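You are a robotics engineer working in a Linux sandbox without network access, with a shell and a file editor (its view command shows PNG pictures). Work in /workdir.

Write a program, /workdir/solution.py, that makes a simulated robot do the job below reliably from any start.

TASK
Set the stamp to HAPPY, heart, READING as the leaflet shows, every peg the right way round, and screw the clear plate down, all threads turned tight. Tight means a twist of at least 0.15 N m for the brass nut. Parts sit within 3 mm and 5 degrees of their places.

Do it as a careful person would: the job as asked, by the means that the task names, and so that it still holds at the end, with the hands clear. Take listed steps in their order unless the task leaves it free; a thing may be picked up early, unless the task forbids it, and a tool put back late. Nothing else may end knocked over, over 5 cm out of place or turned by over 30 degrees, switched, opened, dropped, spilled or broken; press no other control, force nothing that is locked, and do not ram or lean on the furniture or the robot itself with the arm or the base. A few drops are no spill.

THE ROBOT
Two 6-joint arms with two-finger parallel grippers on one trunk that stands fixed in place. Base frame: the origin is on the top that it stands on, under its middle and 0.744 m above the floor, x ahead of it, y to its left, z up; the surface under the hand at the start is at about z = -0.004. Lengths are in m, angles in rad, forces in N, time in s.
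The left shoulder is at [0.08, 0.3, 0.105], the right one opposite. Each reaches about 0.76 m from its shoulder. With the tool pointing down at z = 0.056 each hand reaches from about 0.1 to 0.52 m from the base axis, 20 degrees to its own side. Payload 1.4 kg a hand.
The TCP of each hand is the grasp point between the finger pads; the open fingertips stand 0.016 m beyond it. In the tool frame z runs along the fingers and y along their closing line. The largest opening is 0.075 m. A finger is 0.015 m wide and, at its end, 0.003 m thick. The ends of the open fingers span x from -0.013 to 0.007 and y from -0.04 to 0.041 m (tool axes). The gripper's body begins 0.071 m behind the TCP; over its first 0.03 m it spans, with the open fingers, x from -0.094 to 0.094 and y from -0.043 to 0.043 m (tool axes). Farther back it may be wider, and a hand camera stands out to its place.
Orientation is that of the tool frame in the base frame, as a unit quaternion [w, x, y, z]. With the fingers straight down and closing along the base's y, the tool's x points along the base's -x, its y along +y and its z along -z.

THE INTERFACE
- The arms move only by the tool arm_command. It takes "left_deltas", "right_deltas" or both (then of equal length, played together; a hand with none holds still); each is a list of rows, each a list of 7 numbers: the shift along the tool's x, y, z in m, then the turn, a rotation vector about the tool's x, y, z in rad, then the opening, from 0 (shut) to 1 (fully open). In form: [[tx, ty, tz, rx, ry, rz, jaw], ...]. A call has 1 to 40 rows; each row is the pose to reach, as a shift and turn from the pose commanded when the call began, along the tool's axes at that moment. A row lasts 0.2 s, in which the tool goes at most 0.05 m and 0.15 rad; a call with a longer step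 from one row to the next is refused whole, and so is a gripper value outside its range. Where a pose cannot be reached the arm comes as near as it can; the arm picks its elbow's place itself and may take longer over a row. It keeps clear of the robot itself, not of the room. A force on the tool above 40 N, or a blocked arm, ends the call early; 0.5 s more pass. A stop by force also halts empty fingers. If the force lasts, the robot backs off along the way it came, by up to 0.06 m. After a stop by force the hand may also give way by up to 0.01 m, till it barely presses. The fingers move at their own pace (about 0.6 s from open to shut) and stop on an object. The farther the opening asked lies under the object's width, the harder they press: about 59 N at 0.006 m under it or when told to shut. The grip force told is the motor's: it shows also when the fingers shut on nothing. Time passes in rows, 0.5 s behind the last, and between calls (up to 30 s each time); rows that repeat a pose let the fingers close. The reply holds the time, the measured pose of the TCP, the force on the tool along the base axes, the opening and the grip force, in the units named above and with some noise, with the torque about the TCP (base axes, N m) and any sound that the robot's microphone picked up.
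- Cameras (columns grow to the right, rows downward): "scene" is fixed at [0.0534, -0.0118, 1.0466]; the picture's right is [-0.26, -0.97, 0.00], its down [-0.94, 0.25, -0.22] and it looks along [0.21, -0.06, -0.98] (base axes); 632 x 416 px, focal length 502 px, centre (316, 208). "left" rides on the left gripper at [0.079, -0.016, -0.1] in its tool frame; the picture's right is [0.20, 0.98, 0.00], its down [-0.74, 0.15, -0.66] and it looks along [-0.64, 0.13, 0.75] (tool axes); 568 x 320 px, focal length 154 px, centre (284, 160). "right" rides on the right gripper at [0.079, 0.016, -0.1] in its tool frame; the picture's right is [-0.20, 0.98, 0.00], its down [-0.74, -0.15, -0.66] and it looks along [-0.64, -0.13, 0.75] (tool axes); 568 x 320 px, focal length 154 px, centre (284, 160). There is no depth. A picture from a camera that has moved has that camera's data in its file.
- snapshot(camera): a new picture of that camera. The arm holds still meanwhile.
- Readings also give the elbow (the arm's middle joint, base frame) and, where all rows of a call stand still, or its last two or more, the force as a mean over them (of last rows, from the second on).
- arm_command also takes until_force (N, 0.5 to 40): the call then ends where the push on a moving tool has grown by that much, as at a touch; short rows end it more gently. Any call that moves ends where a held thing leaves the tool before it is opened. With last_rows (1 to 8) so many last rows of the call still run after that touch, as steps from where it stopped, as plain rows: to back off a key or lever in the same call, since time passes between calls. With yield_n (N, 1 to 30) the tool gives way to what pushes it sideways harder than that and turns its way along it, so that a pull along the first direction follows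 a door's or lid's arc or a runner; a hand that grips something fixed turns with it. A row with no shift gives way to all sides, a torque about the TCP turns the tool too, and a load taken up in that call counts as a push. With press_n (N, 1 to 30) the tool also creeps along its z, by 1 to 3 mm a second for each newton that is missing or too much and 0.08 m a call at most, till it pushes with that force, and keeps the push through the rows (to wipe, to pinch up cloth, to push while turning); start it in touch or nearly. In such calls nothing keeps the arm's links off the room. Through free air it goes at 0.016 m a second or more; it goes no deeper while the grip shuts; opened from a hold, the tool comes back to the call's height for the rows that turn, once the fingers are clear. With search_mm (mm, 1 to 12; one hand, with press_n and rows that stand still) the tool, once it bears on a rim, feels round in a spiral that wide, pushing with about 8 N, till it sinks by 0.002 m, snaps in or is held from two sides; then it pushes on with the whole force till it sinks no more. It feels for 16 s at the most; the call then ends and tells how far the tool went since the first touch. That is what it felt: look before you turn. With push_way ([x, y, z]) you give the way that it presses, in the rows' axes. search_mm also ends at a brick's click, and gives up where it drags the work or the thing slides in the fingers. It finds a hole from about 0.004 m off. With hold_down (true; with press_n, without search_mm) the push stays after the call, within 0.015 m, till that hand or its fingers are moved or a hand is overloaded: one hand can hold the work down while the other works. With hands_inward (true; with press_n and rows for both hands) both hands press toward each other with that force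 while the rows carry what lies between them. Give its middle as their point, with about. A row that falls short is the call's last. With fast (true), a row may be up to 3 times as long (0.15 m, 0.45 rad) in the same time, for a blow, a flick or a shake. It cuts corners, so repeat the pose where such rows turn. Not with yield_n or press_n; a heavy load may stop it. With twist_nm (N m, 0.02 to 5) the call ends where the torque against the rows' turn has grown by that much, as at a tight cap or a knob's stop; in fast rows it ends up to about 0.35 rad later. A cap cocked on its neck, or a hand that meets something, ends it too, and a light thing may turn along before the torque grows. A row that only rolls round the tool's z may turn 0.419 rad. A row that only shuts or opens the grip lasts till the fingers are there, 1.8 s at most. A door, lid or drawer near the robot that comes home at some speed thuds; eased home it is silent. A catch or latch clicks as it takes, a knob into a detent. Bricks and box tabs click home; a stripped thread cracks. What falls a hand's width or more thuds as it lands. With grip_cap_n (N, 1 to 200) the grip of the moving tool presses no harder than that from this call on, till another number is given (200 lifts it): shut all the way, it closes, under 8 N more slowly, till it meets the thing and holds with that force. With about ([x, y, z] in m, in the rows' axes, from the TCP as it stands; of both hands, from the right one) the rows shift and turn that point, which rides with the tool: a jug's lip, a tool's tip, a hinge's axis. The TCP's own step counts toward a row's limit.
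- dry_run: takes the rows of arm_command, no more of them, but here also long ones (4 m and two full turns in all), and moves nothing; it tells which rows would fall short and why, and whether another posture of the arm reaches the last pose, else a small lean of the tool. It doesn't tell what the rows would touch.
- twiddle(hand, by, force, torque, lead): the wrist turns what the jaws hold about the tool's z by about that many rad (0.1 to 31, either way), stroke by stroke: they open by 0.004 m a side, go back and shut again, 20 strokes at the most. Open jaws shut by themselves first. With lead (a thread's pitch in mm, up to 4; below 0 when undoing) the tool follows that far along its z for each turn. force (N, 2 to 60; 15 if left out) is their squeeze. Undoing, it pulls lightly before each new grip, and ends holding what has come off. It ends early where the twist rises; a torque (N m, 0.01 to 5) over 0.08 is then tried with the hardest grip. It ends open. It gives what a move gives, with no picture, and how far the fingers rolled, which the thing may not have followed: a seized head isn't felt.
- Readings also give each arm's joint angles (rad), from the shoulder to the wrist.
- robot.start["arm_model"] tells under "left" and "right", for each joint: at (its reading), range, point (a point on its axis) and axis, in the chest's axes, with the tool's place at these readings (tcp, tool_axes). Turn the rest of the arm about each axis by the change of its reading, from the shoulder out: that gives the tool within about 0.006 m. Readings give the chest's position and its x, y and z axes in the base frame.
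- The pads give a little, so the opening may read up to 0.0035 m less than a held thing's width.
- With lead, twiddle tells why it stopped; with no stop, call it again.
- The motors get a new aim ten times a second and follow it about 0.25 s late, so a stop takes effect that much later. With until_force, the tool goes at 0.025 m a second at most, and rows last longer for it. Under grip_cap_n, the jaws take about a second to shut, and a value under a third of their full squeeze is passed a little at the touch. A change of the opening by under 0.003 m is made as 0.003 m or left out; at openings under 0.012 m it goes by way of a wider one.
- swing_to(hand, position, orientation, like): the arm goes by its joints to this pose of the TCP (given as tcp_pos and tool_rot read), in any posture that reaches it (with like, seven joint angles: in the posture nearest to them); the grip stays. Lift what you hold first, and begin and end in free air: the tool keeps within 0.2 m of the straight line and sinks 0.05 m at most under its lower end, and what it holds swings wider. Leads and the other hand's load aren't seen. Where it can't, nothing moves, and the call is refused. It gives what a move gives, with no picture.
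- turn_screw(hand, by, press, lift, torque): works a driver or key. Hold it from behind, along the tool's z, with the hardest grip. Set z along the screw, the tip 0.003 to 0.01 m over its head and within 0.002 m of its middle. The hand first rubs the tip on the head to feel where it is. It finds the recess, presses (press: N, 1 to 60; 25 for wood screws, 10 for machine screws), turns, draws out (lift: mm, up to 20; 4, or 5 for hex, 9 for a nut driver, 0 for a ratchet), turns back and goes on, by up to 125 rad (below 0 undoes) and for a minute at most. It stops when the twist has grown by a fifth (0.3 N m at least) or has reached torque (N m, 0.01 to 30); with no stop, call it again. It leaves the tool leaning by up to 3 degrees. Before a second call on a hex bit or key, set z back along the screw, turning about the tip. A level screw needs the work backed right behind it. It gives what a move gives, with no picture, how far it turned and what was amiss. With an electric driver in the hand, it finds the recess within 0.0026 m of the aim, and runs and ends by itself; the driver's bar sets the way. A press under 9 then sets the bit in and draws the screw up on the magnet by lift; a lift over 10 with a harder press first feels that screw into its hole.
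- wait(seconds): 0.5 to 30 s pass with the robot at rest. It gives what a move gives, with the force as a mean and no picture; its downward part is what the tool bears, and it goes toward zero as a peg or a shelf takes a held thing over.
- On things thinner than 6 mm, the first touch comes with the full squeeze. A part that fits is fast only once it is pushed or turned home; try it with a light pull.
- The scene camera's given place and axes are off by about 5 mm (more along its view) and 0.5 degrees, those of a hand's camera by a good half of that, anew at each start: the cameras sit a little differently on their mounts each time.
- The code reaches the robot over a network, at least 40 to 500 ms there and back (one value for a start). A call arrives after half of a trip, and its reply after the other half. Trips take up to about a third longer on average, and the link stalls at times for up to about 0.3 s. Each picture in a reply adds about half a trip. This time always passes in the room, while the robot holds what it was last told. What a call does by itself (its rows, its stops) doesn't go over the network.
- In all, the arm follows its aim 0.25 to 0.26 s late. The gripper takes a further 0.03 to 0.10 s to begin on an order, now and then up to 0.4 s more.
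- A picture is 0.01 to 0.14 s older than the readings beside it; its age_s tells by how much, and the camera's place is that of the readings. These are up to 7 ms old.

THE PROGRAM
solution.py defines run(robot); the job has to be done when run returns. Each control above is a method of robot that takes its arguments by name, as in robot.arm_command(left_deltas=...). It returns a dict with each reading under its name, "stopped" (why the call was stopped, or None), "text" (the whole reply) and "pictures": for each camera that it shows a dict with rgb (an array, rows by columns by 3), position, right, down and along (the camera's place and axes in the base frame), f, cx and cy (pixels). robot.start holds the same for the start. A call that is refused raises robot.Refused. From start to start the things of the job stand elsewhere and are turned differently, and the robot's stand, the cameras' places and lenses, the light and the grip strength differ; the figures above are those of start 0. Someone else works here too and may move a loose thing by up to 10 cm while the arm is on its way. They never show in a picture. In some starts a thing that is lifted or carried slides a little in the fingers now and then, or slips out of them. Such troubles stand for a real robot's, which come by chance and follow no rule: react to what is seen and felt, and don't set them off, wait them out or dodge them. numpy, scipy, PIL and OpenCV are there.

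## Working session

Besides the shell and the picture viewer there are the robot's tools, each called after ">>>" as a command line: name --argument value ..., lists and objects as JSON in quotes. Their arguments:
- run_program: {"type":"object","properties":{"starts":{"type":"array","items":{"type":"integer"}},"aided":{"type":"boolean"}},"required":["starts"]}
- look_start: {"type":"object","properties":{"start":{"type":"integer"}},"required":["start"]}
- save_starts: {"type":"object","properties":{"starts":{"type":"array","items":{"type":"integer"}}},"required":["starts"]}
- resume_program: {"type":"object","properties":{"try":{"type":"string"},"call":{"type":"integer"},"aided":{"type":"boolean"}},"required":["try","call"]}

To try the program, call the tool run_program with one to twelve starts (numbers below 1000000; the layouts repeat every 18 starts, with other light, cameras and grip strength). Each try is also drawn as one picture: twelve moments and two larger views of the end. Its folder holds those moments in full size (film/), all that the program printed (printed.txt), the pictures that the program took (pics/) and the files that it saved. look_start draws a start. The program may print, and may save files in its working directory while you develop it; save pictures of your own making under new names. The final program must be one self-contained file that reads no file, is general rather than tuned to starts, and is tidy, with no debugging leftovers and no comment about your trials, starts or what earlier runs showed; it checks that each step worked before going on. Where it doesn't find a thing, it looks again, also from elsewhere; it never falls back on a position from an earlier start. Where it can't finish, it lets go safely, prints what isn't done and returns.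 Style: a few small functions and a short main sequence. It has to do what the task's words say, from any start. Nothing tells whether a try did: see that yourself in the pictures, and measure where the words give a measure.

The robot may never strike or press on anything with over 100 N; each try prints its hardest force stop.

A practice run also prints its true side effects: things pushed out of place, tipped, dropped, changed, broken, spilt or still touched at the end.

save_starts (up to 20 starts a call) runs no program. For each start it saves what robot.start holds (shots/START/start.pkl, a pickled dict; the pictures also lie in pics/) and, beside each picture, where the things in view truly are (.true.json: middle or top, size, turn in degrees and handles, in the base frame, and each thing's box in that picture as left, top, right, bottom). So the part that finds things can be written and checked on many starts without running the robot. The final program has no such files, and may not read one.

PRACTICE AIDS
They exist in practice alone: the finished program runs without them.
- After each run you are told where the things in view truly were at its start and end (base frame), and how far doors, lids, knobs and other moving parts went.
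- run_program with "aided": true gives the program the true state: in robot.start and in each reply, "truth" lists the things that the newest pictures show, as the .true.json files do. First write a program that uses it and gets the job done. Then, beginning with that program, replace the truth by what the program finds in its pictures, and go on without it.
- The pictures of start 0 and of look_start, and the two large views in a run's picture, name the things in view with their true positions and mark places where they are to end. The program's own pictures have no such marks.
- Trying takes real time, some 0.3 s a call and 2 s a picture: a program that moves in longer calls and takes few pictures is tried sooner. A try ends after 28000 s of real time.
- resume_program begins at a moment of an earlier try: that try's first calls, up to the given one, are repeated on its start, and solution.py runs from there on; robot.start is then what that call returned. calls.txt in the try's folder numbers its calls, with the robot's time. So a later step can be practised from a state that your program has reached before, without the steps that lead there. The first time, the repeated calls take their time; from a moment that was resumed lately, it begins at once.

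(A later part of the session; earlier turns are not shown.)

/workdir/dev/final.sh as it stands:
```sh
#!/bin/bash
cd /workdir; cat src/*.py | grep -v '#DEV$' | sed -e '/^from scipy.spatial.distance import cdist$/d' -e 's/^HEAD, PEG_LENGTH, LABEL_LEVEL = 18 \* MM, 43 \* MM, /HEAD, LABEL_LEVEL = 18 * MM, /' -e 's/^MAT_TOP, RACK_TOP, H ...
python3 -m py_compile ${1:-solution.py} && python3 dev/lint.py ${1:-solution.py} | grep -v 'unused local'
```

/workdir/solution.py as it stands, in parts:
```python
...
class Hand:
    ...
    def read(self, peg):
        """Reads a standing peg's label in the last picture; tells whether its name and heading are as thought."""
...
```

```bash
cd /workdir && sed -n 1010,1420p solution.py
```

```text
    (PLATE, 0.56, [0.003, 0.003, 0.004, 0.15, 0.1, 0.04], [((31, 37, 43, 48, 74), (0, 0), 0.5), ((39,), (0.33, 0), 1)]),
    (NUT, 0.37, [0.002, 0.002, 0.003, 0.2, 0.2, 1e-4],
     [((13, 19, 28, 35, 66), (0, 0), 0.01), ((15, 21, 33), (0, NUT_LEAN), 1), ((0, 6, 17, 22, 52), (0, np.pi), 0.01)]),
    (PEG, 0.58, [0.002, 0.002, 0.002, 0.1, 0.1, 0.08], [((9, 15, 26, 31), (0, np.pi / 2), 1)]),
    (NUT, 0.38, [0.001, 0.002, 0.002, 0.15, 0.02, 1e-4], [((12, 18), (0, k * np.pi / 2), 0.5) for k in (1, -1)]),
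    (PLATE, 0.7, [0.003, 0.003, 0.004, 0.2, 0.1, 0.04], [(range(36, 99, 7), tilt, 1) for tilt in ((0, 0), (0.4, 0), (0, 0.2))]),
    (PEG, 0.64, [0.003, 0.003, 0.003, 0.15, 0.15, 0.25], [(range(8, 65, 7), (0, k * np.pi / 8), 1) for k in range(7)]),
]


def grid(xs, ys, z):
    return np.array(list(product(xs, ys, [z])))


def levelled(T, level):
    return pose([*T[:2, 3], level], [0, 0, heading(T)])


def film(arm, targets, count):
    views = []
    for q in arm.views_of(targets, count):
        arm.follow([q])
        views.append(arm.look())
    arm.follow([arm.parked])
    return views


def work_area(left, right):
    """Points all over the mats of the two racks, and round them."""
    x, y, _ = left.middle - right.middle
    half = np.hypot(x, y) / 2 + 0.2
    return apply(pose((left.middle + right.middle) / 2, [0, 0, np.arctan2(-x, y)]),
                 grid(np.linspace(-0.19, 0.19, 8), np.linspace(-half, half, 17), 0.015))


def calibrate_on_labels(views):
    fits = [fit for view in views for fit in view.labels]
    single = [fit for fit in fits if fit.name not in ("A", "P")]
    for some, spread, tolerances in (single, 0.06, (300, 100, 30)), (fits, 0.02, (30,)), (fits, 0.008, ()):
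        pegs, sights = pegs_from(some, spread)
        for peg in pegs:
            peg.expect(peg.T, [0.1, 0.1, 0.004, 0.02, 0.02, 1], growth=0.1)
        adjust(sights, tolerances + (10, 5, 3, 2), (Thing, View, Arm))
    if len(pegs) < 5:
        raise Trouble("too few labels were seen")
    return pegs, sights


def find_fixtures(edges, size, floor):
    """The holder and the two racks, on a table at this level."""
    holder = edges.find(HOLDER, size, shifted("z", floor + HOLDER_TOP * size), 1, 1)
    racks = edges.find(RACKS[0], size, pose([0, 0, floor + RACK_TOP * size], [0, 0, -np.pi]), 30, 0.5)
    racks = racks[:1] + [found for found in racks if gap(found[1], racks[0][1])[0] > 0.25][:1]
    if len(holder + racks) < 3:
        raise Trouble("the holder or a rack was not found")
    racks.sort(key=lambda found: -found[1][1, 3])
    fixtures = [Thing(shape, T, size) for shape, (_, T) in zip([HOLDER, *RACKS], holder + racks)]
    for thing, level in zip(fixtures, (HOLDER_TOP, RACK_TOP, RACK_TOP)):
        thing.expect(levelled(thing.T, level * size), FLAT, growth=0.03)
    return fixtures


def calibrate(views, area):
    """Corrects both arms' errors so that the table is the level 0; gives the holder and the racks."""
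    pegs, sights = calibrate_on_labels(views)
    size = np.median([peg.size for peg in pegs])
    fixtures = find_fixtures(EdgeMap(views, area.min(0), area.max(0)), size, LABEL_LEVEL - 0.0485 * size)
    for peg in pegs:
        peg.expect(peg.T, [0.1, 0.1, 0.1, 0.02, 0.02, 1], growth=0.1)
    for reach in 3, 2, 1.5:
        outlines = [edge_sight(view, thing, pegs, reach) for thing in fixtures for view in best_views(thing, views, 24)]
        adjust(sights + outlines, (3, 2), (Thing, View, Arm))
    if min(agreement(thing, best_views(thing, views), pegs)[0] for thing in fixtures) < 0.45:
        raise Trouble("the pictures don't agree on the holder and the racks")
    return fixtures


class Table:
    """What stands where on the table, as last seen."""

    def __init__(self, arms):
        self.arms, self.things, self.setbacks = arms, [], 0

    def trunk(self, berth):
        """The arms' feet and columns and the camera's pole, widened by so many millimetres."""
        blocks = [(*arm.base[:2, 3] / MM, *block) for arm in self.arms for block in ((7, 76, 224), (500, 76, 76))]
        blocks = np.array(blocks + [(0, 0, 900, 56, 56), (20, 0, 20, 96, 96)]) + np.multiply(berth, [0, 0, 1, 2, 2])
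        return Thing(Shape("trunk", [[]], np.c_[blocks, blocks[:, 2]]), np.eye(4))

    def all(self, shape):
        return [thing for thing in self.things if thing.shape is shape]

    def loose(self, shape):
        return [thing for thing in self.all(shape) if not thing.seated]

    @property
    def holder(self):
        return self.things[0]

    def relief(self, without=None, berth=26):
        return Relief([self.trunk(berth)] + [thing for thing in self.things if thing is not without])

    def seats(self, x, y, top, ways):
        """The poses of a part whose top is at this point of the holder, in mm, in so many equal ways."""
        return self.holder.T @ pose(np.array([x, y, top]) * MM * self.size) @ turned("z", np.arange(ways) * 2 * np.pi / ways)

    def move(self, thing, T):
        """Notes a thing's new pose; what sits in the holder goes with it."""
        for part in self.things:
            if part.seated and thing is self.holder:
                part.T = T @ inv(thing.T) @ part.T
        thing.T = T

    def survey(self):
        """Films the table with both hands and maps it; the first film also calibrates the arms."""
        views = self.film(self.area, 20) if self.things else self.first_films()
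        if doubts := self.map(views):
            self.map(views + self.film(np.array(doubts), 9), thorough=True)
        if len(self.loose(PEG)) == len(self.all(PEG)) < COUNTS[PEG] - 3:
            self.things = []
            raise Trouble("too few pegs were found")

    def first_films(self):
        """Films the whole table, then the labels, then the racks' mats."""
        self.area, views = grid(np.linspace(0.1, 0.6, 10), np.linspace(-0.75, 0.75, 29), 0.025), []
        for arm in self.arms:
            arm.errors = USUAL_ERRORS.copy()
            views += film(arm, self.area[self.area[:, 1] * arm.outward > -0.08], 14 + self.setbacks)
        calibrate_on_labels(views)
        spots = np.array([label_pose(fit)[:3, 3] for view in views for fit in view.labels])
        views += self.film(np.unique(np.round(spots / 0.05), axis=0) * 0.05, 9 + self.setbacks)
        self.area = work_area(*calibrate(views, self.area)[1:])
        views += self.film(self.area, 13)
        self.things = calibrate(views, self.area)
        return views

    def film(self, targets, count):
        return [view for arm in self.arms for view in film(arm, targets, count)]

    def map(self, views, thorough=False):
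        edges = EdgeMap(views, self.area.min(0) - 0.08, self.area.max(0) + [0.2, 0.08, 0])
        known, seated = self.loose(PEG), [thing for thing in self.things if thing.seated]
        self.things, self.size = self.things[:3] + seated, self.holder.size
        for thing in self.things[:3]:
            self.find_again(thing, edges, views, known + seated)
        foot = turned("z", -np.pi / 5) @ turned("y", np.radians(-64))
        self.things += [Thing(LEAFLET, T) for _, T in edges.find(LEAFLET, 1, foot, 1, 0.2)]
        doubts = self.find_parts(edges, views, 0.02 * (2 * thorough + min(self.setbacks, 3)))
        for peg in self.loose(PEG):
            peg.scores = glyph_scores(peg, best_views(peg, views, 8), self.things) * peg.upright + self.hunch(peg, known)
        self.name_pegs()
        return doubts

    def lacks(self, shape):
        return len(self.all(shape)) < COUNTS[shape]

    def find_parts(self, edges, views, leeway):
        """Maps the loose parts; gives the spots where those that are still missing might be."""
        seen = []
        for shape, least, give, rests in filter(lambda sought: self.lacks(sought[0]), SOUGHT):
            edges.explain(self.things)
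            least -= leeway * (shape is not PEG)
            hints = [hint for levels, tilt, turns in rests for level in levels
                     for hint in edges.find(shape, self.size, pose([0, 0, level * MM * self.size], [*tilt, 0]), 25, turns)]
            for score, thing in self.examine(shape, hints, least, give, views):
                seen.append(thing)
                if score > least and self.lacks(shape) and not thing.cuts(self.things):
                    self.things.append(thing)
        return [thing.middle for thing in seen if self.lacks(thing.shape) and not thing.cuts(self.things)]

    def find_again(self, thing, edges, views, pegs):
        """Follows the holder or a rack, which may have been shifted a little."""
        rest = pose([0, 0, thing.T[2, 3]], [0, 0, heading(thing.T) - np.pi / 3])
        poses = [thing.T] + [T for _, T in edges.find(thing.shape, thing.size, rest, 6, 1 / 3) if gap(T, thing.T)[0] < 0.2]
        trials = [Thing(thing.shape, T, thing.size) for T in poses]
        for trial in trials:
            trial.expect(trial.T, FLAT)
        self.move(thing, max(trials, key=lambda trial: refine(trial, best_views(trial, views), pegs)).T)

    def examine(self, shape, hints, least, give, views):
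        """Fits a shape at the likeliest hints; gives the fits with their scores, best first."""
        fits = []
        for hint, T in sorted(hints, key=lambda hint: -hint[0]):
            thing = Thing(shape, T, self.size)
            sure = [other for score, other in fits if score > 0.7]
            tries = sum(norm(other.middle - thing.middle) < 0.025 for _, other in fits if other not in sure)
            if hint > 0.25 * least and len(fits) < len(sure) + 10 and tries < 3 and not thing.cuts(self.things + sure):
                thing.expect(T, give, T)
                near = best_views(thing, views, 10)
                search(thing, partial(agreement, thing, near, self.things + sure), 2 if give[3] < 0.05 else 10)
                score = hint / 2 + refine(thing, near, self.things + sure)
                fits.append((score * (brassiness(thing, near) if shape is NUT else 1), thing))
        return sorted(fits, key=lambda fit: -fit[0])

    def hunch(self, peg, known):
        """A small lead for the letters of the nearer rack, and for the name that a peg had at this place."""
        left, right = (norm(rack.middle - peg.middle) for rack in self.things[1:3])
        before = [other.name for other in known if norm(other.middle - peg.middle) < 8 * MM]
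        return np.array([[0.12 * ((name < "L") == (left < right)) + 0.3 * (name in before)] for name in NAMES])

    def name_pegs(self):
        """Shares the set's letters out among the pegs, and turns each peg's frame the way its letter reads."""
        pegs = self.all(PEG)
        kinds = [NAMES.index(name) for name in [*NAMES, "A", "P"]]
        worth = np.reshape([peg.scores.max(1)[kinds] for peg in pegs], (-1, len(kinds)))
        for i, j in zip(*linear_sum_assignment(worth, maximize=True)):
            peg = pegs[i]
            peg.name = NAMES[kinds[j]]
            quarters = peg.scores[kinds[j], :2 if peg.name in SAME_UPSIDE_DOWN else 4].argmax()
            peg.T, peg.scores = peg.T @ turned("z", quarters * np.pi / 2), np.roll(peg.scores, -quarters, 1)


# ---------------------------------------------------------------- planning

PINCH = np.array([0.6, 0, 9.8]) * MM
SIGHT_LINE = np.linspace(PINCH, [0.079, 0, -0.1], 10)[2:]


@lru_cache
def hand_points(opening):
    return np.unique(np.vstack([wires(part, 7) for part in hand_parts(opening)]).round(4), axis=0)


def grasp_on(shape, side, tilt):
    return shifted("z", -shape.depth) @ turned("z", side) @ turned("y", np.pi + tilt) @ pose(-PINCH)


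@lru_cache
def grasps_of(shape):
    """Tool poses in a part's frame, each with a cost for its awkwardness."""
    tilts = {PEG: [*range(-120, 121, 15), 38], PLATE: [-40, -25, -12, 0, 12, 25],
             NUT: [-148, -70, -55, -40, -25, -12, 0, 12, 25, 40, 55, 136, 160, 180]}
    ways = product(range(shape.sides), np.radians(tilts[shape]), (0, 4 * MM), (0, 7 * MM))
    side, tilt, back, down = np.transpose([way for way in ways if not way[3] or 0.75 < abs(way[1]) < (2.2 if way[2] else 4)])
    grasps = shifted("z", -down) @ grasp_on(shape, side * 2 * np.pi / shape.sides, tilt) @ shifted("z", -back)
    return grasps, 0.1 * abs(tilt) + 40 * back + 10 * down


def opening_for(thing):
    return round(thing.size * thing.shape.width + 11 * MM, 3)


def above(tool, rises=None):
    """Poses from which the tool comes down to this one without drifting along its closing line."""
    rises = np.array(rises or np.clip(0.11 - tool[..., 2, 3], 0.02, 0.047))
    return pose(rises[..., None] * ([0, 0, 1] - tool[..., 2:3, 1] * tool[..., :3, 1])) @ tool


def stance_costs(arm, tools, opening, relief):
    """How awkward each tool pose is; endless where it can't be reached from above without touching something."""
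    slack = np.minimum(*(arm.slack(arm.joints_for(T)) for T in (tools, above(tools))))
    costs = np.where(slack > 0.05, 2 * np.maximum(0.15 - slack, 0) + 1 + tools[:, 2, 2], np.inf)
    outline, reached = hand_points(opening), np.flatnonzero(slack > 0.05)
    for some in np.array_split(reached, len(reached) // 500 + 1):
        tips, body = (apply(tools[some], outline[(outline[:, 2] > -16 * MM) == front]) for front in (True, False))
        tight, crowded, blocked, blind = (
            (points[..., 2] < relief.at(points, within) + over * MM).any(1)
            for points, within, over in ((tips, 2, 1), (tips, 6, 1), (body, 8, 5), (apply(tools[some], SIGHT_LINE), 6, 6)))
        costs[some] += np.where(tight | blocked, np.inf, 0.3 * crowded + 0.8 * blind)
    return costs


def free_places(table, thing, relief, samples=2000):
    """Poses in which a part can be set down on flat, open ground between the racks' outer edges."""
    leans = [0] + [lean for lean in thing.shape.leans if np.cos(0.8 * lean) > thing.T[2, 2]]
    places, middle, dice = [], table.area.mean(0), np.random.default_rng(table.setbacks)
    for _, lean in product(range(samples), leans):
        spot = middle + (dice.choice(table.area) - middle) * [0.9, 0.7, 0] + dice.uniform(-0.03, 0.03, 3)
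        T = pose(spot * [1, 1, 0], [0, 0, dice.uniform(-np.pi, np.pi)]) @ leaning(thing, lean, dice)
        hull = apply(T, thing.hull)
        rim = hull + 10 * MM * np.sign(hull - hull.mean(0))
        level = relief.at(rim, 20 if thing.shape is PEG else 10).max()
        if level < min(relief.at(rim).min() + 1.5 * MM, 10 * MM):
            places.append(shifted("z", level - hull[:, 2].min()) @ T)
    return places


def leaning(part, lean, dice):
    """How a part rests at this lean: on the side that is lowest now, or on any if none is."""
    rests = turned("y", lean) @ turned("z", np.arange(part.shape.sides) * 2 * np.pi / part.shape.sides)
    return rests[np.argmax(rests[:, 2, :3] @ dice.normal(part.T[2, :3], 0.07))]


def spare_place(table, arm, thing, grasp):
    """The best place to set down a part that is held in this grasp."""
    relief = table.relief(without=thing)
    places = np.reshape(free_places(table, thing, relief), (-1, 4, 4))
    costs = stance_costs(arm, places @ grasp, opening_for(thing), relief) + 2 * norm(places[:, :3, 3] - table.holder.middle, axis=1)
    if not np.isfinite(costs).any():
        raise Trouble(f"there is no room for the {thing.name}")
    return places[costs.argmin()]


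def grasp_costs(table, thing, places, relief):
    """How awkward it is to hold a part in each of these places, with each arm and each grasp."""
    grasps, awkward = grasps_of(thing.shape)
    tools = places[:, None] @ grasps
    steep, costs = tools[..., 2, 2] < -0.45, np.full((len(places), len(table.arms), len(grasps)), np.inf)
    for k, arm in enumerate(table.arms):
        costs[:, k][steep] = stance_costs(arm, tools[steep], opening_for(thing), relief)
    return np.float32(costs + awkward)


def moves(table, thing, goals):
    """First legs of a part's ways to a goal, best first: the arm, the grasp, the place, and whether it is the last leg.

    Without goals, any place where the part stands upright will do.
    """
    relief, grasps = table.relief(without=thing), grasps_of(thing.shape)[0]
    here = np.min([grasp_costs(table, thing, thing.T[None], table.relief(thing, berth))[0] + 0.08 * (26 - berth)
                   for berth in (26, 17, 8, 0, -4, -8, -12)], 0)
    here += DICE.uniform(0, 0.01 + 0.3 * table.setbacks, here.shape)
    for samples, limit in (0, 1), (900, np.inf), (4000, np.inf):
        places = np.reshape([*goals, *free_places(table, thing, relief, samples)], (-1, 4, 4))
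        if len(places) and here.min() < limit:
            costs = np.vstack([grasp_costs(table, thing, places[i:i + 100], relief) for i in range(0, len(places), 100)])
            stop = np.arange(len(places)) >= len(goals)
            costs[stop] += norm(places[stop, :3, 3] - table.holder.middle, axis=1)[:, None, None]
            costs[~stop] += 4 * (1 + grasps[:, 2, 2])
            final = ~stop if len(goals) else places[:, 2, 2] > 0.9
            rest = np.float32(np.where(final, 0, np.inf))[:, None, None]
            for _ in range(3):
                rest = np.minimum(rest, 1 + (costs + (costs + rest).min(0)).min((1, 2), keepdims=True))
            total, best = here + (costs + rest).min(0), (costs + rest).argmin(0)
            for k, g in sorted(np.argwhere(total < limit), key=lambda way: total[tuple(way)]):
                yield table.arms[k], grasps[g], places[best[k, g]], final[best[k, g]]


def best_stroke(table, nut):
    """The arm, the first grasp and the angle for the best clockwise stroke on a nut that sits on its stud."""
    relief, strokes, step = table.relief(without=nut), [], np.pi / 30
    for arm, tilt in product(table.arms, np.radians([0, -6, 6, -12, 12, -18, 18])):
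        grasps = shifted("z", 2.5 * MM) @ grasp_on(NUT, -step * np.arange(120), tilt)
        costs = stance_costs(arm, nut.T @ grasps, opening_for(nut), relief)
        for run in np.split(np.arange(120), np.flatnonzero(~np.isfinite(costs))):
            run = run[max(2, (len(run) - 32) // 2):-1][:33]
            if len(run) > 2:
                strokes.append((np.log(len(run)) - 8 * abs(tilt), arm, grasps[run[0]], step * (len(run) - 1)))
    if not strokes:
        raise Trouble("there is no room to turn the nut")
    return max(strokes, key=lambda stroke: stroke[0] + DICE.uniform(0, 0.2 * table.setbacks))[1:]


def route(arm, end, points, relief):
    """Joint postures that lead to the end with these points of the hand well clear of everything."""
    def cost(path):
        postures = np.vstack([np.linspace(a, b, 30) for a, b in zip(path, path[1:])])
        spots = apply(arm.tool_at(postures), points)
        lack = np.clip(relief.at(spots, 16) + 0.025 - spots[..., 2], 0, 0.05).max(1)
        return lack.sum() + 0.02 * len(path) - 0.01 * (path[0][1] + path[-1][1]) + 99 * (arm.slack(postures).min() < 0.01)

    def lifted(q, lift):
        return q - np.eye(6)[1] * min(lift / norm(arm.frames(q)[-1][:2, 3]), 0.5) * (arm.tool_at(q)[2, 3] < 0.14)

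    paths = [[lifted(arm.order, lift), *map(arm.tucked, via), lifted(end, lift)]
             for via in ([], [arm.order, end]) for lift in (0.03, 0.05, 0.07, 0.1, 0.13)]
    return [*min(paths, key=cost), end]


# ---------------------------------------------------------------- handling parts

# In mm over a part's seat: where it meets the rim, the doubt in that, where it is led and how much higher it may stay
# (the fingers may land on a neighbour's head; a peg then slides home by itself). Last, the aim's lead along the tool's x.
SEATING = {PEG: (21, 0, 2, 13, 0), PLATE: (22, 2, 2, 7, 0), NUT: (9.5, 2, -1.5, 5.3, -0.6)}


class Hand:
    """An arm at work on the table, corrected by what its camera sees."""

    def __init__(self, table, arm):
        self.table, self.arm, self.held = table, arm, None
        self.aim, self.bias, self.slop = None, np.zeros(6), np.zeros(6)

    def way_to(self, end):
        points = hand_points(self.arm.opening)
        if self.held:
            points = np.vstack([points, apply(self.hold, self.held.hull)])
        return route(self.arm, end, points, self.table.relief(self.held, berth=8))

    def reaches(self, part, grasp):
        """Whether the hand can come to this grasp; near its own body, the robot is asked."""
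        arm, tool = self.arm, part.T @ grasp
        arm.opening = opening_for(part)
        if np.isfinite(stance_costs(arm, tool[None], arm.opening, self.table.relief(part))[0]):
            return True
        tool = pose(arm.away(tool) * -3 * MM / (1 + self.table.setbacks)) @ tool
        over, *descent = arm.joints_for(np.array([above(tool), *between(above(tool), tool, 8)]))
        self.swing(arm.tucked(over))
        return arm.allows(self.way_to(over), [q + k * TREMOR for q in descent for k in (2, -2)])

    def swing(self, end):
        self.arm.in_step = False
        self.arm.get_in_step()
        self.arm.follow(self.way_to(end), pace=0.025)
        self.aim, self.bias, self.slop = None, np.zeros(6), np.zeros(6)

    def travel(self, T, focus=None):
        """Brings the tool over a pose and takes a first look there."""
        self.swing(self.arm.joints_for(above(T)))
        self.go(above(T))
        self.glance(focus, learn=1)

    def go(self, *poses, pace=0.007, exact=True):
        """Moves the tool straight through these poses, allowing for the misses seen so far."""
        self.arm.get_in_step()
        path = [self.arm.tool_at(self.arm.order)]
        for self.aim in poses:
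            T = nudged(self.aim, self.bias)
            distance, angle = gap(path[-1], T)
            path += list(between(path[-1], T, int(max(distance / 0.012, angle / 0.12)) + 1))
        self.arm.follow(self.arm.joints_for(np.array(path[1:])), pace, exact)
```

```bash
cd /workdir && sed -n 1420,1780p solution.py
```

```text
        self.arm.follow(self.arm.joints_for(np.array(path[1:])), pace, exact)

    def glance(self, focus=None, learn=0.5, **how):
        """Takes a picture, follows a thing and the held part in it, and learns how far the tool missed its aim."""
        self.view = view = self.arm.look()
        for _ in range(3):
            self.place_view()
            if not focus or self.see(focus, **how) < 1.5 * MM:
                break
            self.slop = np.zeros(6)
        miss = np.r_[(view.tool - self.aim)[:3, 3], turn_of(view.tool @ inv(self.aim))]
        self.blocked = miss[2] > 9 * MM
        if learn == 1 or not self.blocked:
            self.bias = np.clip(self.bias - learn * miss, -np.repeat([0.012, 0.06], 3), np.repeat([0.012, 0.06], 3))
        if self.held:
            self.see_held()

    def place_view(self):
        """Corrects the last picture's pose by the things that it shows."""
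        view, things = self.view, self.table.things
        view.give, view.slop = np.repeat([2 * MM, 0.008], 3), self.slop
        view.place()
        near = [thing for thing in things if thing is not self.held and norm(thing.middle - view.tool[:3, 3]) < 0.22]
        for reach in 4, 2.5, 1.5:
            if self.held:
                self.held.T = view.tool @ self.hold
            adjust([edge_sight(view, thing, things, reach) for thing in near if thing.shape is not LEAFLET], (reach, 2), (View,))

    def see_held(self):
        """Finds how the part sits in the fingers, where it may have slid."""
        part, view = self.held, self.view
        if self.arm.width < 0.6 * part.size * part.shape.width:
            self.held = None
            raise Trouble(f"the {part.name} slipped out of the fingers")
        others = [thing for thing in self.table.things if thing is not part]
        part.expect(view.tool @ self.first_hold, np.array([1.5, 0.6, 0.2, 3, 5, 4]) / 1000, view.tool)
        score = search(part, partial(self.likeness, view) if self.likeness else partial(agreement, part, [view], others))
        self.hold = inv(view.tool) @ part.T
        if self.likeness and score < 0.33:
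            raise Trouble(f"the {part.name} slid too far in the fingers")

    def see(self, thing, roam=True, insist=True):
        """Finds a thing again in the last picture, at its place or round about; tells how far it has moved."""
        others, fits = [other for other in self.table.things if other is not thing], []
        for spread, lead in [(0.5, 0.04 if thing is self.table.holder else 0.08)] + [(4, 0)] * roam:
            trial = Thing(thing.shape, thing.T, thing.size)
            trial.expect(thing.T, [spread * MM, spread * MM, 0.1 * MM, 0.001, 0.001, spread * 0.015])
            if not lead:
                search(trial, partial(agreement, trial, [self.view], others), 10)
            score = refine(trial, [self.view], others, (2, 1.5))
            fits.append((lead + score - (thing.shape is PEG and trial.cuts(others)), trial.T))
        score, T = max(fits, key=lambda fit: fit[0])
        distance, angle = gap(T, thing.T)
        if score < 0.45 and not insist:
            return 0
        if score < 0.33:
            raise Trouble(f"the {thing.name} is no longer where it was")
        self.table.move(thing, T)
        return distance + angle * thing.shape.halves.max()

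    def read(self, peg):
        """Reads a standing peg's label in the last picture; tells whether its name and heading are as thought."""
        name, T = peg.name, peg.T
        scores = glyph_scores(peg, [self.view], self.table.things)
        if scores.max() < 1:
            raise Trouble(f"the {name} does not stand as it should")
        peg.scores = (peg.scores + scores) / 2
        self.table.name_pegs()
        return peg.name == name and gap(peg.T, T)[1] < 0.5

    def close_on(self, part, force):
        self.arm.grip(0, force)
        if abs(self.arm.width + 1.5 * MM - part.size * part.shape.width) > 3 * MM:
            raise Trouble(f"the fingers did not close on the {part.name}")

    def surround(self, part, grasp, focus, tolerance):
        """Lowers the open fingers round a part, anew while they miss their place; tells how far off they end."""
        for rises in [0.02, 0], [0.008, 0], [0.02], [0]:
            self.go(*above(part.T @ grasp, rises))
            self.glance(focus, insist=focus is not part)
            off = inv(self.view.tool) @ part.T @ grasp
            if norm(off[:3, 3] * [1, 1, 0.7]) < tolerance:
                break
        return off

    def pick(self, part, grasp):
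        self.arm.opening = opening_for(part)
        self.travel(part.T @ grasp, part)
        off = self.surround(part, grasp, part, 2 * MM)
        label = part.place(np.c_[0.8 * HEAD * SQUARE, [0] * 4])
        faces_camera = part.shape is PEG and apply(inv(part.T), self.view.T[:3, 3])[2] > 0.04
        self.likeness = faces_camera and self.view.sees(label, self.table.things).all() and likeness(part, self.view)
        self.close_on(part, 60)
        self.held, self.hold = part, pose(off[:3, 3] * [1, 0, 1], turn_of(off) * [0, 1, 0]) @ inv(grasp)
        self.first_hold = self.hold
        self.go(above(self.aim))

    def carry(self, T, *rises, pace=0.005):
        """Moves the held part through these heights over a pose."""
        self.go(*shifted("z", rises) @ T @ inv(self.hold), pace=pace)

    def release(self, roam=True):
        part, self.held = self.held, None
        self.arm.grip(opening_for(part))
        self.go(above(self.aim))
        self.glance(part, roam=roam)

    def put(self, place):
        part = self.held
        self.travel(place @ inv(self.hold))
        for rise in 8 * MM, -MM, -3 * MM:
            self.carry(place, rise)
            self.glance(learn=0.5 * (rise > 0))
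            if part.T[2, 3] < place[2, 3] + MM:
                break
        part.T = levelled(part.T @ inv(place) @ pose(place[:3, 3]), place[2, 3]) @ pose(-place[:3, 3]) @ place
        self.release()

    def sinks(self, spot, rises, slack, pace):
        """Lowers the held part through these heights over a spot of the holder; tells whether it got down."""
        part, holder = self.held, self.table.holder
        self.carry(holder.T @ spot, *rises, pace=pace)
        self.glance(holder, learn=0)
        return (part.T - holder.T @ spot)[2, 3] < rises[-1] + slack

    def insert(self, seat):
        """Lowers the held part into its seat, trying round about while it lands on the rim."""
        part, holder = self.held, self.table.holder
        rim, doubt, home, slack, lead = np.array(SEATING[part.shape]) * MM
        seat, rim = inv(holder.T) @ seat, rim * holder.size
        facing = turned("z", heading(seat @ inv(self.hold)))
        self.travel(holder.T @ seat @ inv(self.hold), holder)
        for attempt in range(14):
            spiral = MM * np.sqrt(max(attempt - 1, 0)) * turned("z", 2.4 * attempt)[:3, 0] * [1, 0.55, 0]
            spot = pose(apply(facing, spiral + [lead, 0, 0])) @ seat
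            self.carry(holder.T @ spot, (part.T - holder.T @ spot)[2, 3] + 4 * MM * (attempt > 0), rim + doubt + 3 * MM)
            self.glance(holder)
            if self.blocked:
                self.go(above(holder.T @ spot @ inv(self.hold)))
                self.glance(holder, learn=1)
            elif (self.sinks(spot, [rim + doubt + 2 * MM, rim - doubt - 6 * MM], 2.8 * MM, pace=0.001)
                  and self.sinks(seat, [home], slack, pace=0.003)):
                part.T, self.table.setbacks = holder.T @ seat, 0
                return
        raise Trouble(f"the {part.name} did not go in")

    def stroke(self, nut, grasp, angles, press, twist):
        """Turns a nut clockwise, pressing so that the holder stays put; tells whether it came to resist with this twist."""
        arm, holder = self.arm, self.table.holder
        tools, start = nut.T @ turned("z", -angles) @ grasp, holder.T
        orders = arm.bearing_down(arm.joints_for(np.array([nudged(T, self.bias) for T in tools])), press)
        friction, felt, row = np.median(nut.twists[:30]), [0, 0], 0
        self.close_on(nut, 200)
        stopped = arm.send(np.linspace(arm.order, orders[0], 4)[1:])
        while not stopped and row < len(angles) - 1 and min(felt[-2:]) < twist and gap(start, holder.T)[1] < 0.06:
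            first, row = row + 1, min(row + (7 if felt[-1] < 0.6 * twist else 2), len(angles) - 1)
            stopped, self.aim = arm.send(orders[first:row + 1], twist_nm=twist + 0.06), tools[row]
            nut.twists.append(arm.twist)
            felt.append(arm.twist - friction)
            if felt[-1] > 0.1:
                self.glance(holder, learn=0)
        nut.turns += angles[row] / (2 * np.pi)
        if not stopped:
            arm.send(np.linspace(arm.order, arm.motors, 4)[1:])
        arm.grip(opening_for(nut))
        if stopped and "torque" not in stopped:
            raise Trouble(f"turning a nut was stopped: {stopped}")
        self.go(*shifted("z", 14 * MM) @ tools[np.linspace(row, 0, 8, dtype=int)], pace=0.02, exact=False)
        return bool(stopped) or min(felt[-2:]) >= twist

    def park(self):
        if norm(self.arm.q - self.arm.parked) > 0.15:
            self.swing(self.arm.parked)

    def give_up(self):
        """Breaks off what the hand was doing: sets down what it holds, or else lets go, and withdraws."""
        arm, part = self.arm, self.held
        if self.aim is None and not part:
            return arm.follow([arm.parked])
        self.aim, self.bias = arm.tool, np.zeros(6)
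        if part and arm.width > 0.6 * part.size * part.shape.width:
            with suppress(Trouble):
                self.withdraw()
                self.put(spare_place(self.table, arm, part, inv(self.hold)))
        if not arm.opening:
            self.held = None
            arm.grip(max(arm.width + 10 * MM, 0.02))
        self.withdraw()
        self.swing(arm.parked)

    def withdraw(self):
        with suppress(Trouble):
            if self.arm.tool[2, 3] < 0.095:
                self.go(above(self.arm.tool))


# ---------------------------------------------------------------- the job

def take_over(hands, arm):
    """The hand of this arm, with the other one out of its way."""
    hand, other = sorted(hands, key=lambda hand: hand.arm is not arm)
    other.park()
    return hand


def fetch(table, hands, part, seat=None):
    """Takes a part up so that it can reach its seat, setting it down on the way where a new grasp is needed."""
    for _ in range(6):
        for arm, grasp, place, last in moves(table, part, table.seats(*seat) if seat else []):
            hand = take_over(hands, arm)
            if hand.reaches(part, grasp):
                break
        else:
            raise OutOfReach(f"no hand can bring the {part.name} to its place")
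        hand.pick(part, grasp)
        if last:
            return hand, place
        hand.put(place)
        if part.on_rim:
            raise Trouble("a nut had to be stood on its rim and may have rolled")
    raise Trouble(f"no grasp on the {part.name} would do")


def settle(part, seats):
    """Whether a part was seen in one of these seats; if so, it is noted as seated there."""
    for seat in seats:
        distance, angle = gap(part.T, seat)
        if distance < 3 * MM and angle < 0.08:
            part.T, part.seated = seat, True
            return True


def socket_seat(name, x, y):
    return x, y, 22, 1 + (name in SAME_UPSIDE_DOWN)


def empty_sockets(table):
    """The sockets that lack their peg; the pegs in the others are noted as seated."""
    empty = []
    for peg in table.all(PEG):
        peg.seated = False
    for name, x, y in SOCKETS:
        if not any(settle(peg, table.seats(*socket_seat(name, x, y))) for peg in table.all(PEG) if peg.name == name):
            empty.append((name, x, y))
    table.holder.shape = holder_shape(empty)
    return empty


def stand_up(table, hands, peg):
    hand, place = fetch(table, hands, peg)
    hand.put(place)
    hand.read(peg)


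def set_peg(table, hands, peg, socket):
    hand, seat = fetch(table, hands, peg, socket_seat(*socket))
    hand.insert(seat)
    hand.release(roam=False)
    if not hand.read(peg):
        raise Trouble("a peg was misread")
    if socket in empty_sockets(table):
        raise Trouble(f"the {peg.name} does not sit in its socket")


def set_pegs(table, hands):
    """Stands stray pegs up and fills the sockets; a peg that is hemmed in waits until its neighbours are gone."""
    while sockets := empty_sockets(table):
        pegs = table.loose(PEG)
        strays = [peg for peg in pegs if not peg.upright or Relief([table.holder]).at(peg.middle) > 0]
        jobs = [(stand_up, peg) for peg in strays]
        jobs += [(set_peg, peg, socket) for socket in sockets for peg in pegs if peg.name == socket[0] and peg.upright]
        for job, *arguments in jobs:
            with suppress(OutOfReach):
                job(table, hands, *arguments)
                break
        else:
            raise Trouble(f"no peg with the {sockets[0][0]} was found within reach")


def set_plate(table, hands):
    if not table.all(PLATE):
        raise Trouble("the plate was not found")
    plate, seat = table.all(PLATE)[0], (0, 0, 52, 2)
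    if not settle(plate, table.seats(*seat)):
        hand, place = fetch(table, hands, plate, seat)
        hand.insert(place)
        hand.release()
    if not settle(plate, table.seats(*seat)):
        raise Trouble("the plate does not lie on the pegs")


def set_nut(table, hands, x):
    """The nut on a stud; it is brought there if there is none yet."""
    for _ in range(2):
        seat = table.seats(x, 0, THREAD_START, 1)[0]
        for nut in table.all(NUT):
            if norm((nut.T - seat)[:3, 3] * [1, 1, 0.4]) < 4.5 * MM:
                nut.T, nut.seated = table.seats(x, 0, THREAD_START - min(nut.turns, THREAD_TURNS), 1)[0], True
                return nut
        if not table.loose(NUT):
            raise Trouble("a nut was not found")
        hand, place = fetch(table, hands, table.loose(NUT)[0], (x, 0, THREAD_START, 24))
        hand.insert(place)
        hand.release()
    raise Trouble("a nut did not stay on its stud")


def screw(table, hands, x, until):
    """Turns the nut on a stud on until it has made so many turns or is tight; slowly, once it nears the plate."""
    nut, holder = set_nut(table, hands, x), table.holder
    arm, grasp, room = best_stroke(table, nut)
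    hand, start, resists = take_over(hands, arm), holder.T, False
    arm.opening = opening_for(nut)
    hand.travel(nut.T @ grasp, holder)
    while nut.turns < until - 0.1:
        slow = resists or nut.turns > THREAD_TURNS - 2.2
        twist, longest, step, press = (TIGHT, 1.7, 0.06, 14) if slow else (SNUG, 4, 0.12, 6)
        nut.T = table.seats(x, 0, THREAD_START - min(nut.turns, THREAD_TURNS), 1)[0]
        hand.surround(nut, grasp, holder, 2.8 * MM)
        angles = np.arange(0, min(room, longest, (until - nut.turns) * 2 * np.pi), step)
        resists = hand.stroke(nut, grasp, angles, press + min(80 * gap(start, holder.T)[1], 12), twist)
        nut.tight = nut.tight + 1 if slow and resists else 0
        if nut.tight:
            break
    hand.withdraw()


def set_nuts(table, hands):
    """Runs the nuts down turn about, since one alone would lever the plate up."""
    studs = {set_nut(table, hands, x): x for x in STUDS}
    while not all(nut.tight for nut in studs):
        farthest = max(nut.turns for nut in studs)
        if farthest > 2 * THREAD_TURNS + table.setbacks:
            raise Trouble("a nut does not get tight")
        screw(table, hands, studs[min(studs, key=lambda nut: nut.turns + 1.5 * nut.tight)], farthest + 0.52)


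def clear_hands(hands):
    for hand in sorted(hands, key=lambda hand: hand.aim is None):
        hand.give_up()


def run(robot):
    table = Table([Arm(robot, side) for side in ("left", "right")])
    hands = [Hand(table, arm) for arm in table.arms]
    steps = {"setting the pegs": set_pegs, "putting the plate on": set_plate, "screwing the nuts down": set_nuts}
    for _ in range(24):
        try:
            clear_hands(hands)
            table.survey()
            for name, step in list(steps.items()):
                step(table, hands)
                del steps[name]
        except Trouble as trouble:
            print(f"Setback: {trouble}.")
            table.setbacks += 1
        if not steps or table.setbacks > 8:
            break
    with suppress(Trouble):
        clear_hands(hands)
    print(f"Not done: {', '.join(steps)}." if steps else "The stamp is set and screwed down.")
```

```bash
cd /workdir && grep -n "except Trouble as trouble" -B8 -A10 src/60_job.py
```

```text
153-        try:
154-            clear_hands(hands)
155-            table.survey()
156-            mark(table, f'survey{_}') #DEV
157-            for name, step in list(steps.items()):
158-                step(table, hands)
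159-                mark(table, step.__name__[4:]) #DEV
160-                del steps[name]
161:        except Trouble as trouble:
162-            print(f"Setback: {trouble}.")
163-            note('SETBACK', trouble) #DEV
164-            table.setbacks += 1
165-        if not steps or table.setbacks > 8:
166-            break
167-    with suppress(Trouble):
168-        clear_hands(hands)
169-    print(f"Not done: {', '.join(steps)}." if steps else "The stamp is set and screwed down.")
```

```bash
cd /workdir && python3 - <<'E'
p='src/60_job.py'
s=open(p).read()
s=s.replace("        except Trouble as trouble:\n","        except (Trouble, ValueError) as trouble:  # the latter: the pictures left a fit without data\n")
open(p,'w').write(s)
E
dev/final.sh && tail -24 solution.py && cp -r src /tmp/src_039
```

```text
(no output)
```

```bash
cd /workdir && tail -22 solution.py; cp -r src /tmp/src_039; python3 -c "import solution; print('ok')"; free -m | head -2; df -h /workdir | tail -1
```

```text
        hand.give_up()


def run(robot):
    table = Table([Arm(robot, side) for side in ("left", "right")])
    hands = [Hand(table, arm) for arm in table.arms]
    steps = {"setting the pegs": set_pegs, "putting the plate on": set_plate, "screwing the nuts down": set_nuts}
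    for _ in range(24):
        try:
            clear_hands(hands)
            table.survey()
            for name, step in list(steps.items()):
                step(table, hands)
                del steps[name]
        except (Trouble, ValueError) as trouble:  # the latter: the pictures left a fit without data
            print(f"Setback: {trouble}.")
            table.setbacks += 1
        if not steps or table.setbacks > 8:
            break
    with suppress(Trouble):
        clear_hands(hands)
    print(f"Not done: {', '.join(steps)}." if steps else "The stamp is set and screwed down.")
ok
               total        used        free      shared  buff/cache   available
Mem:            3984         426        3433          13         397        3558
/dev/vda        252G  8.2G   74G  11% /
```

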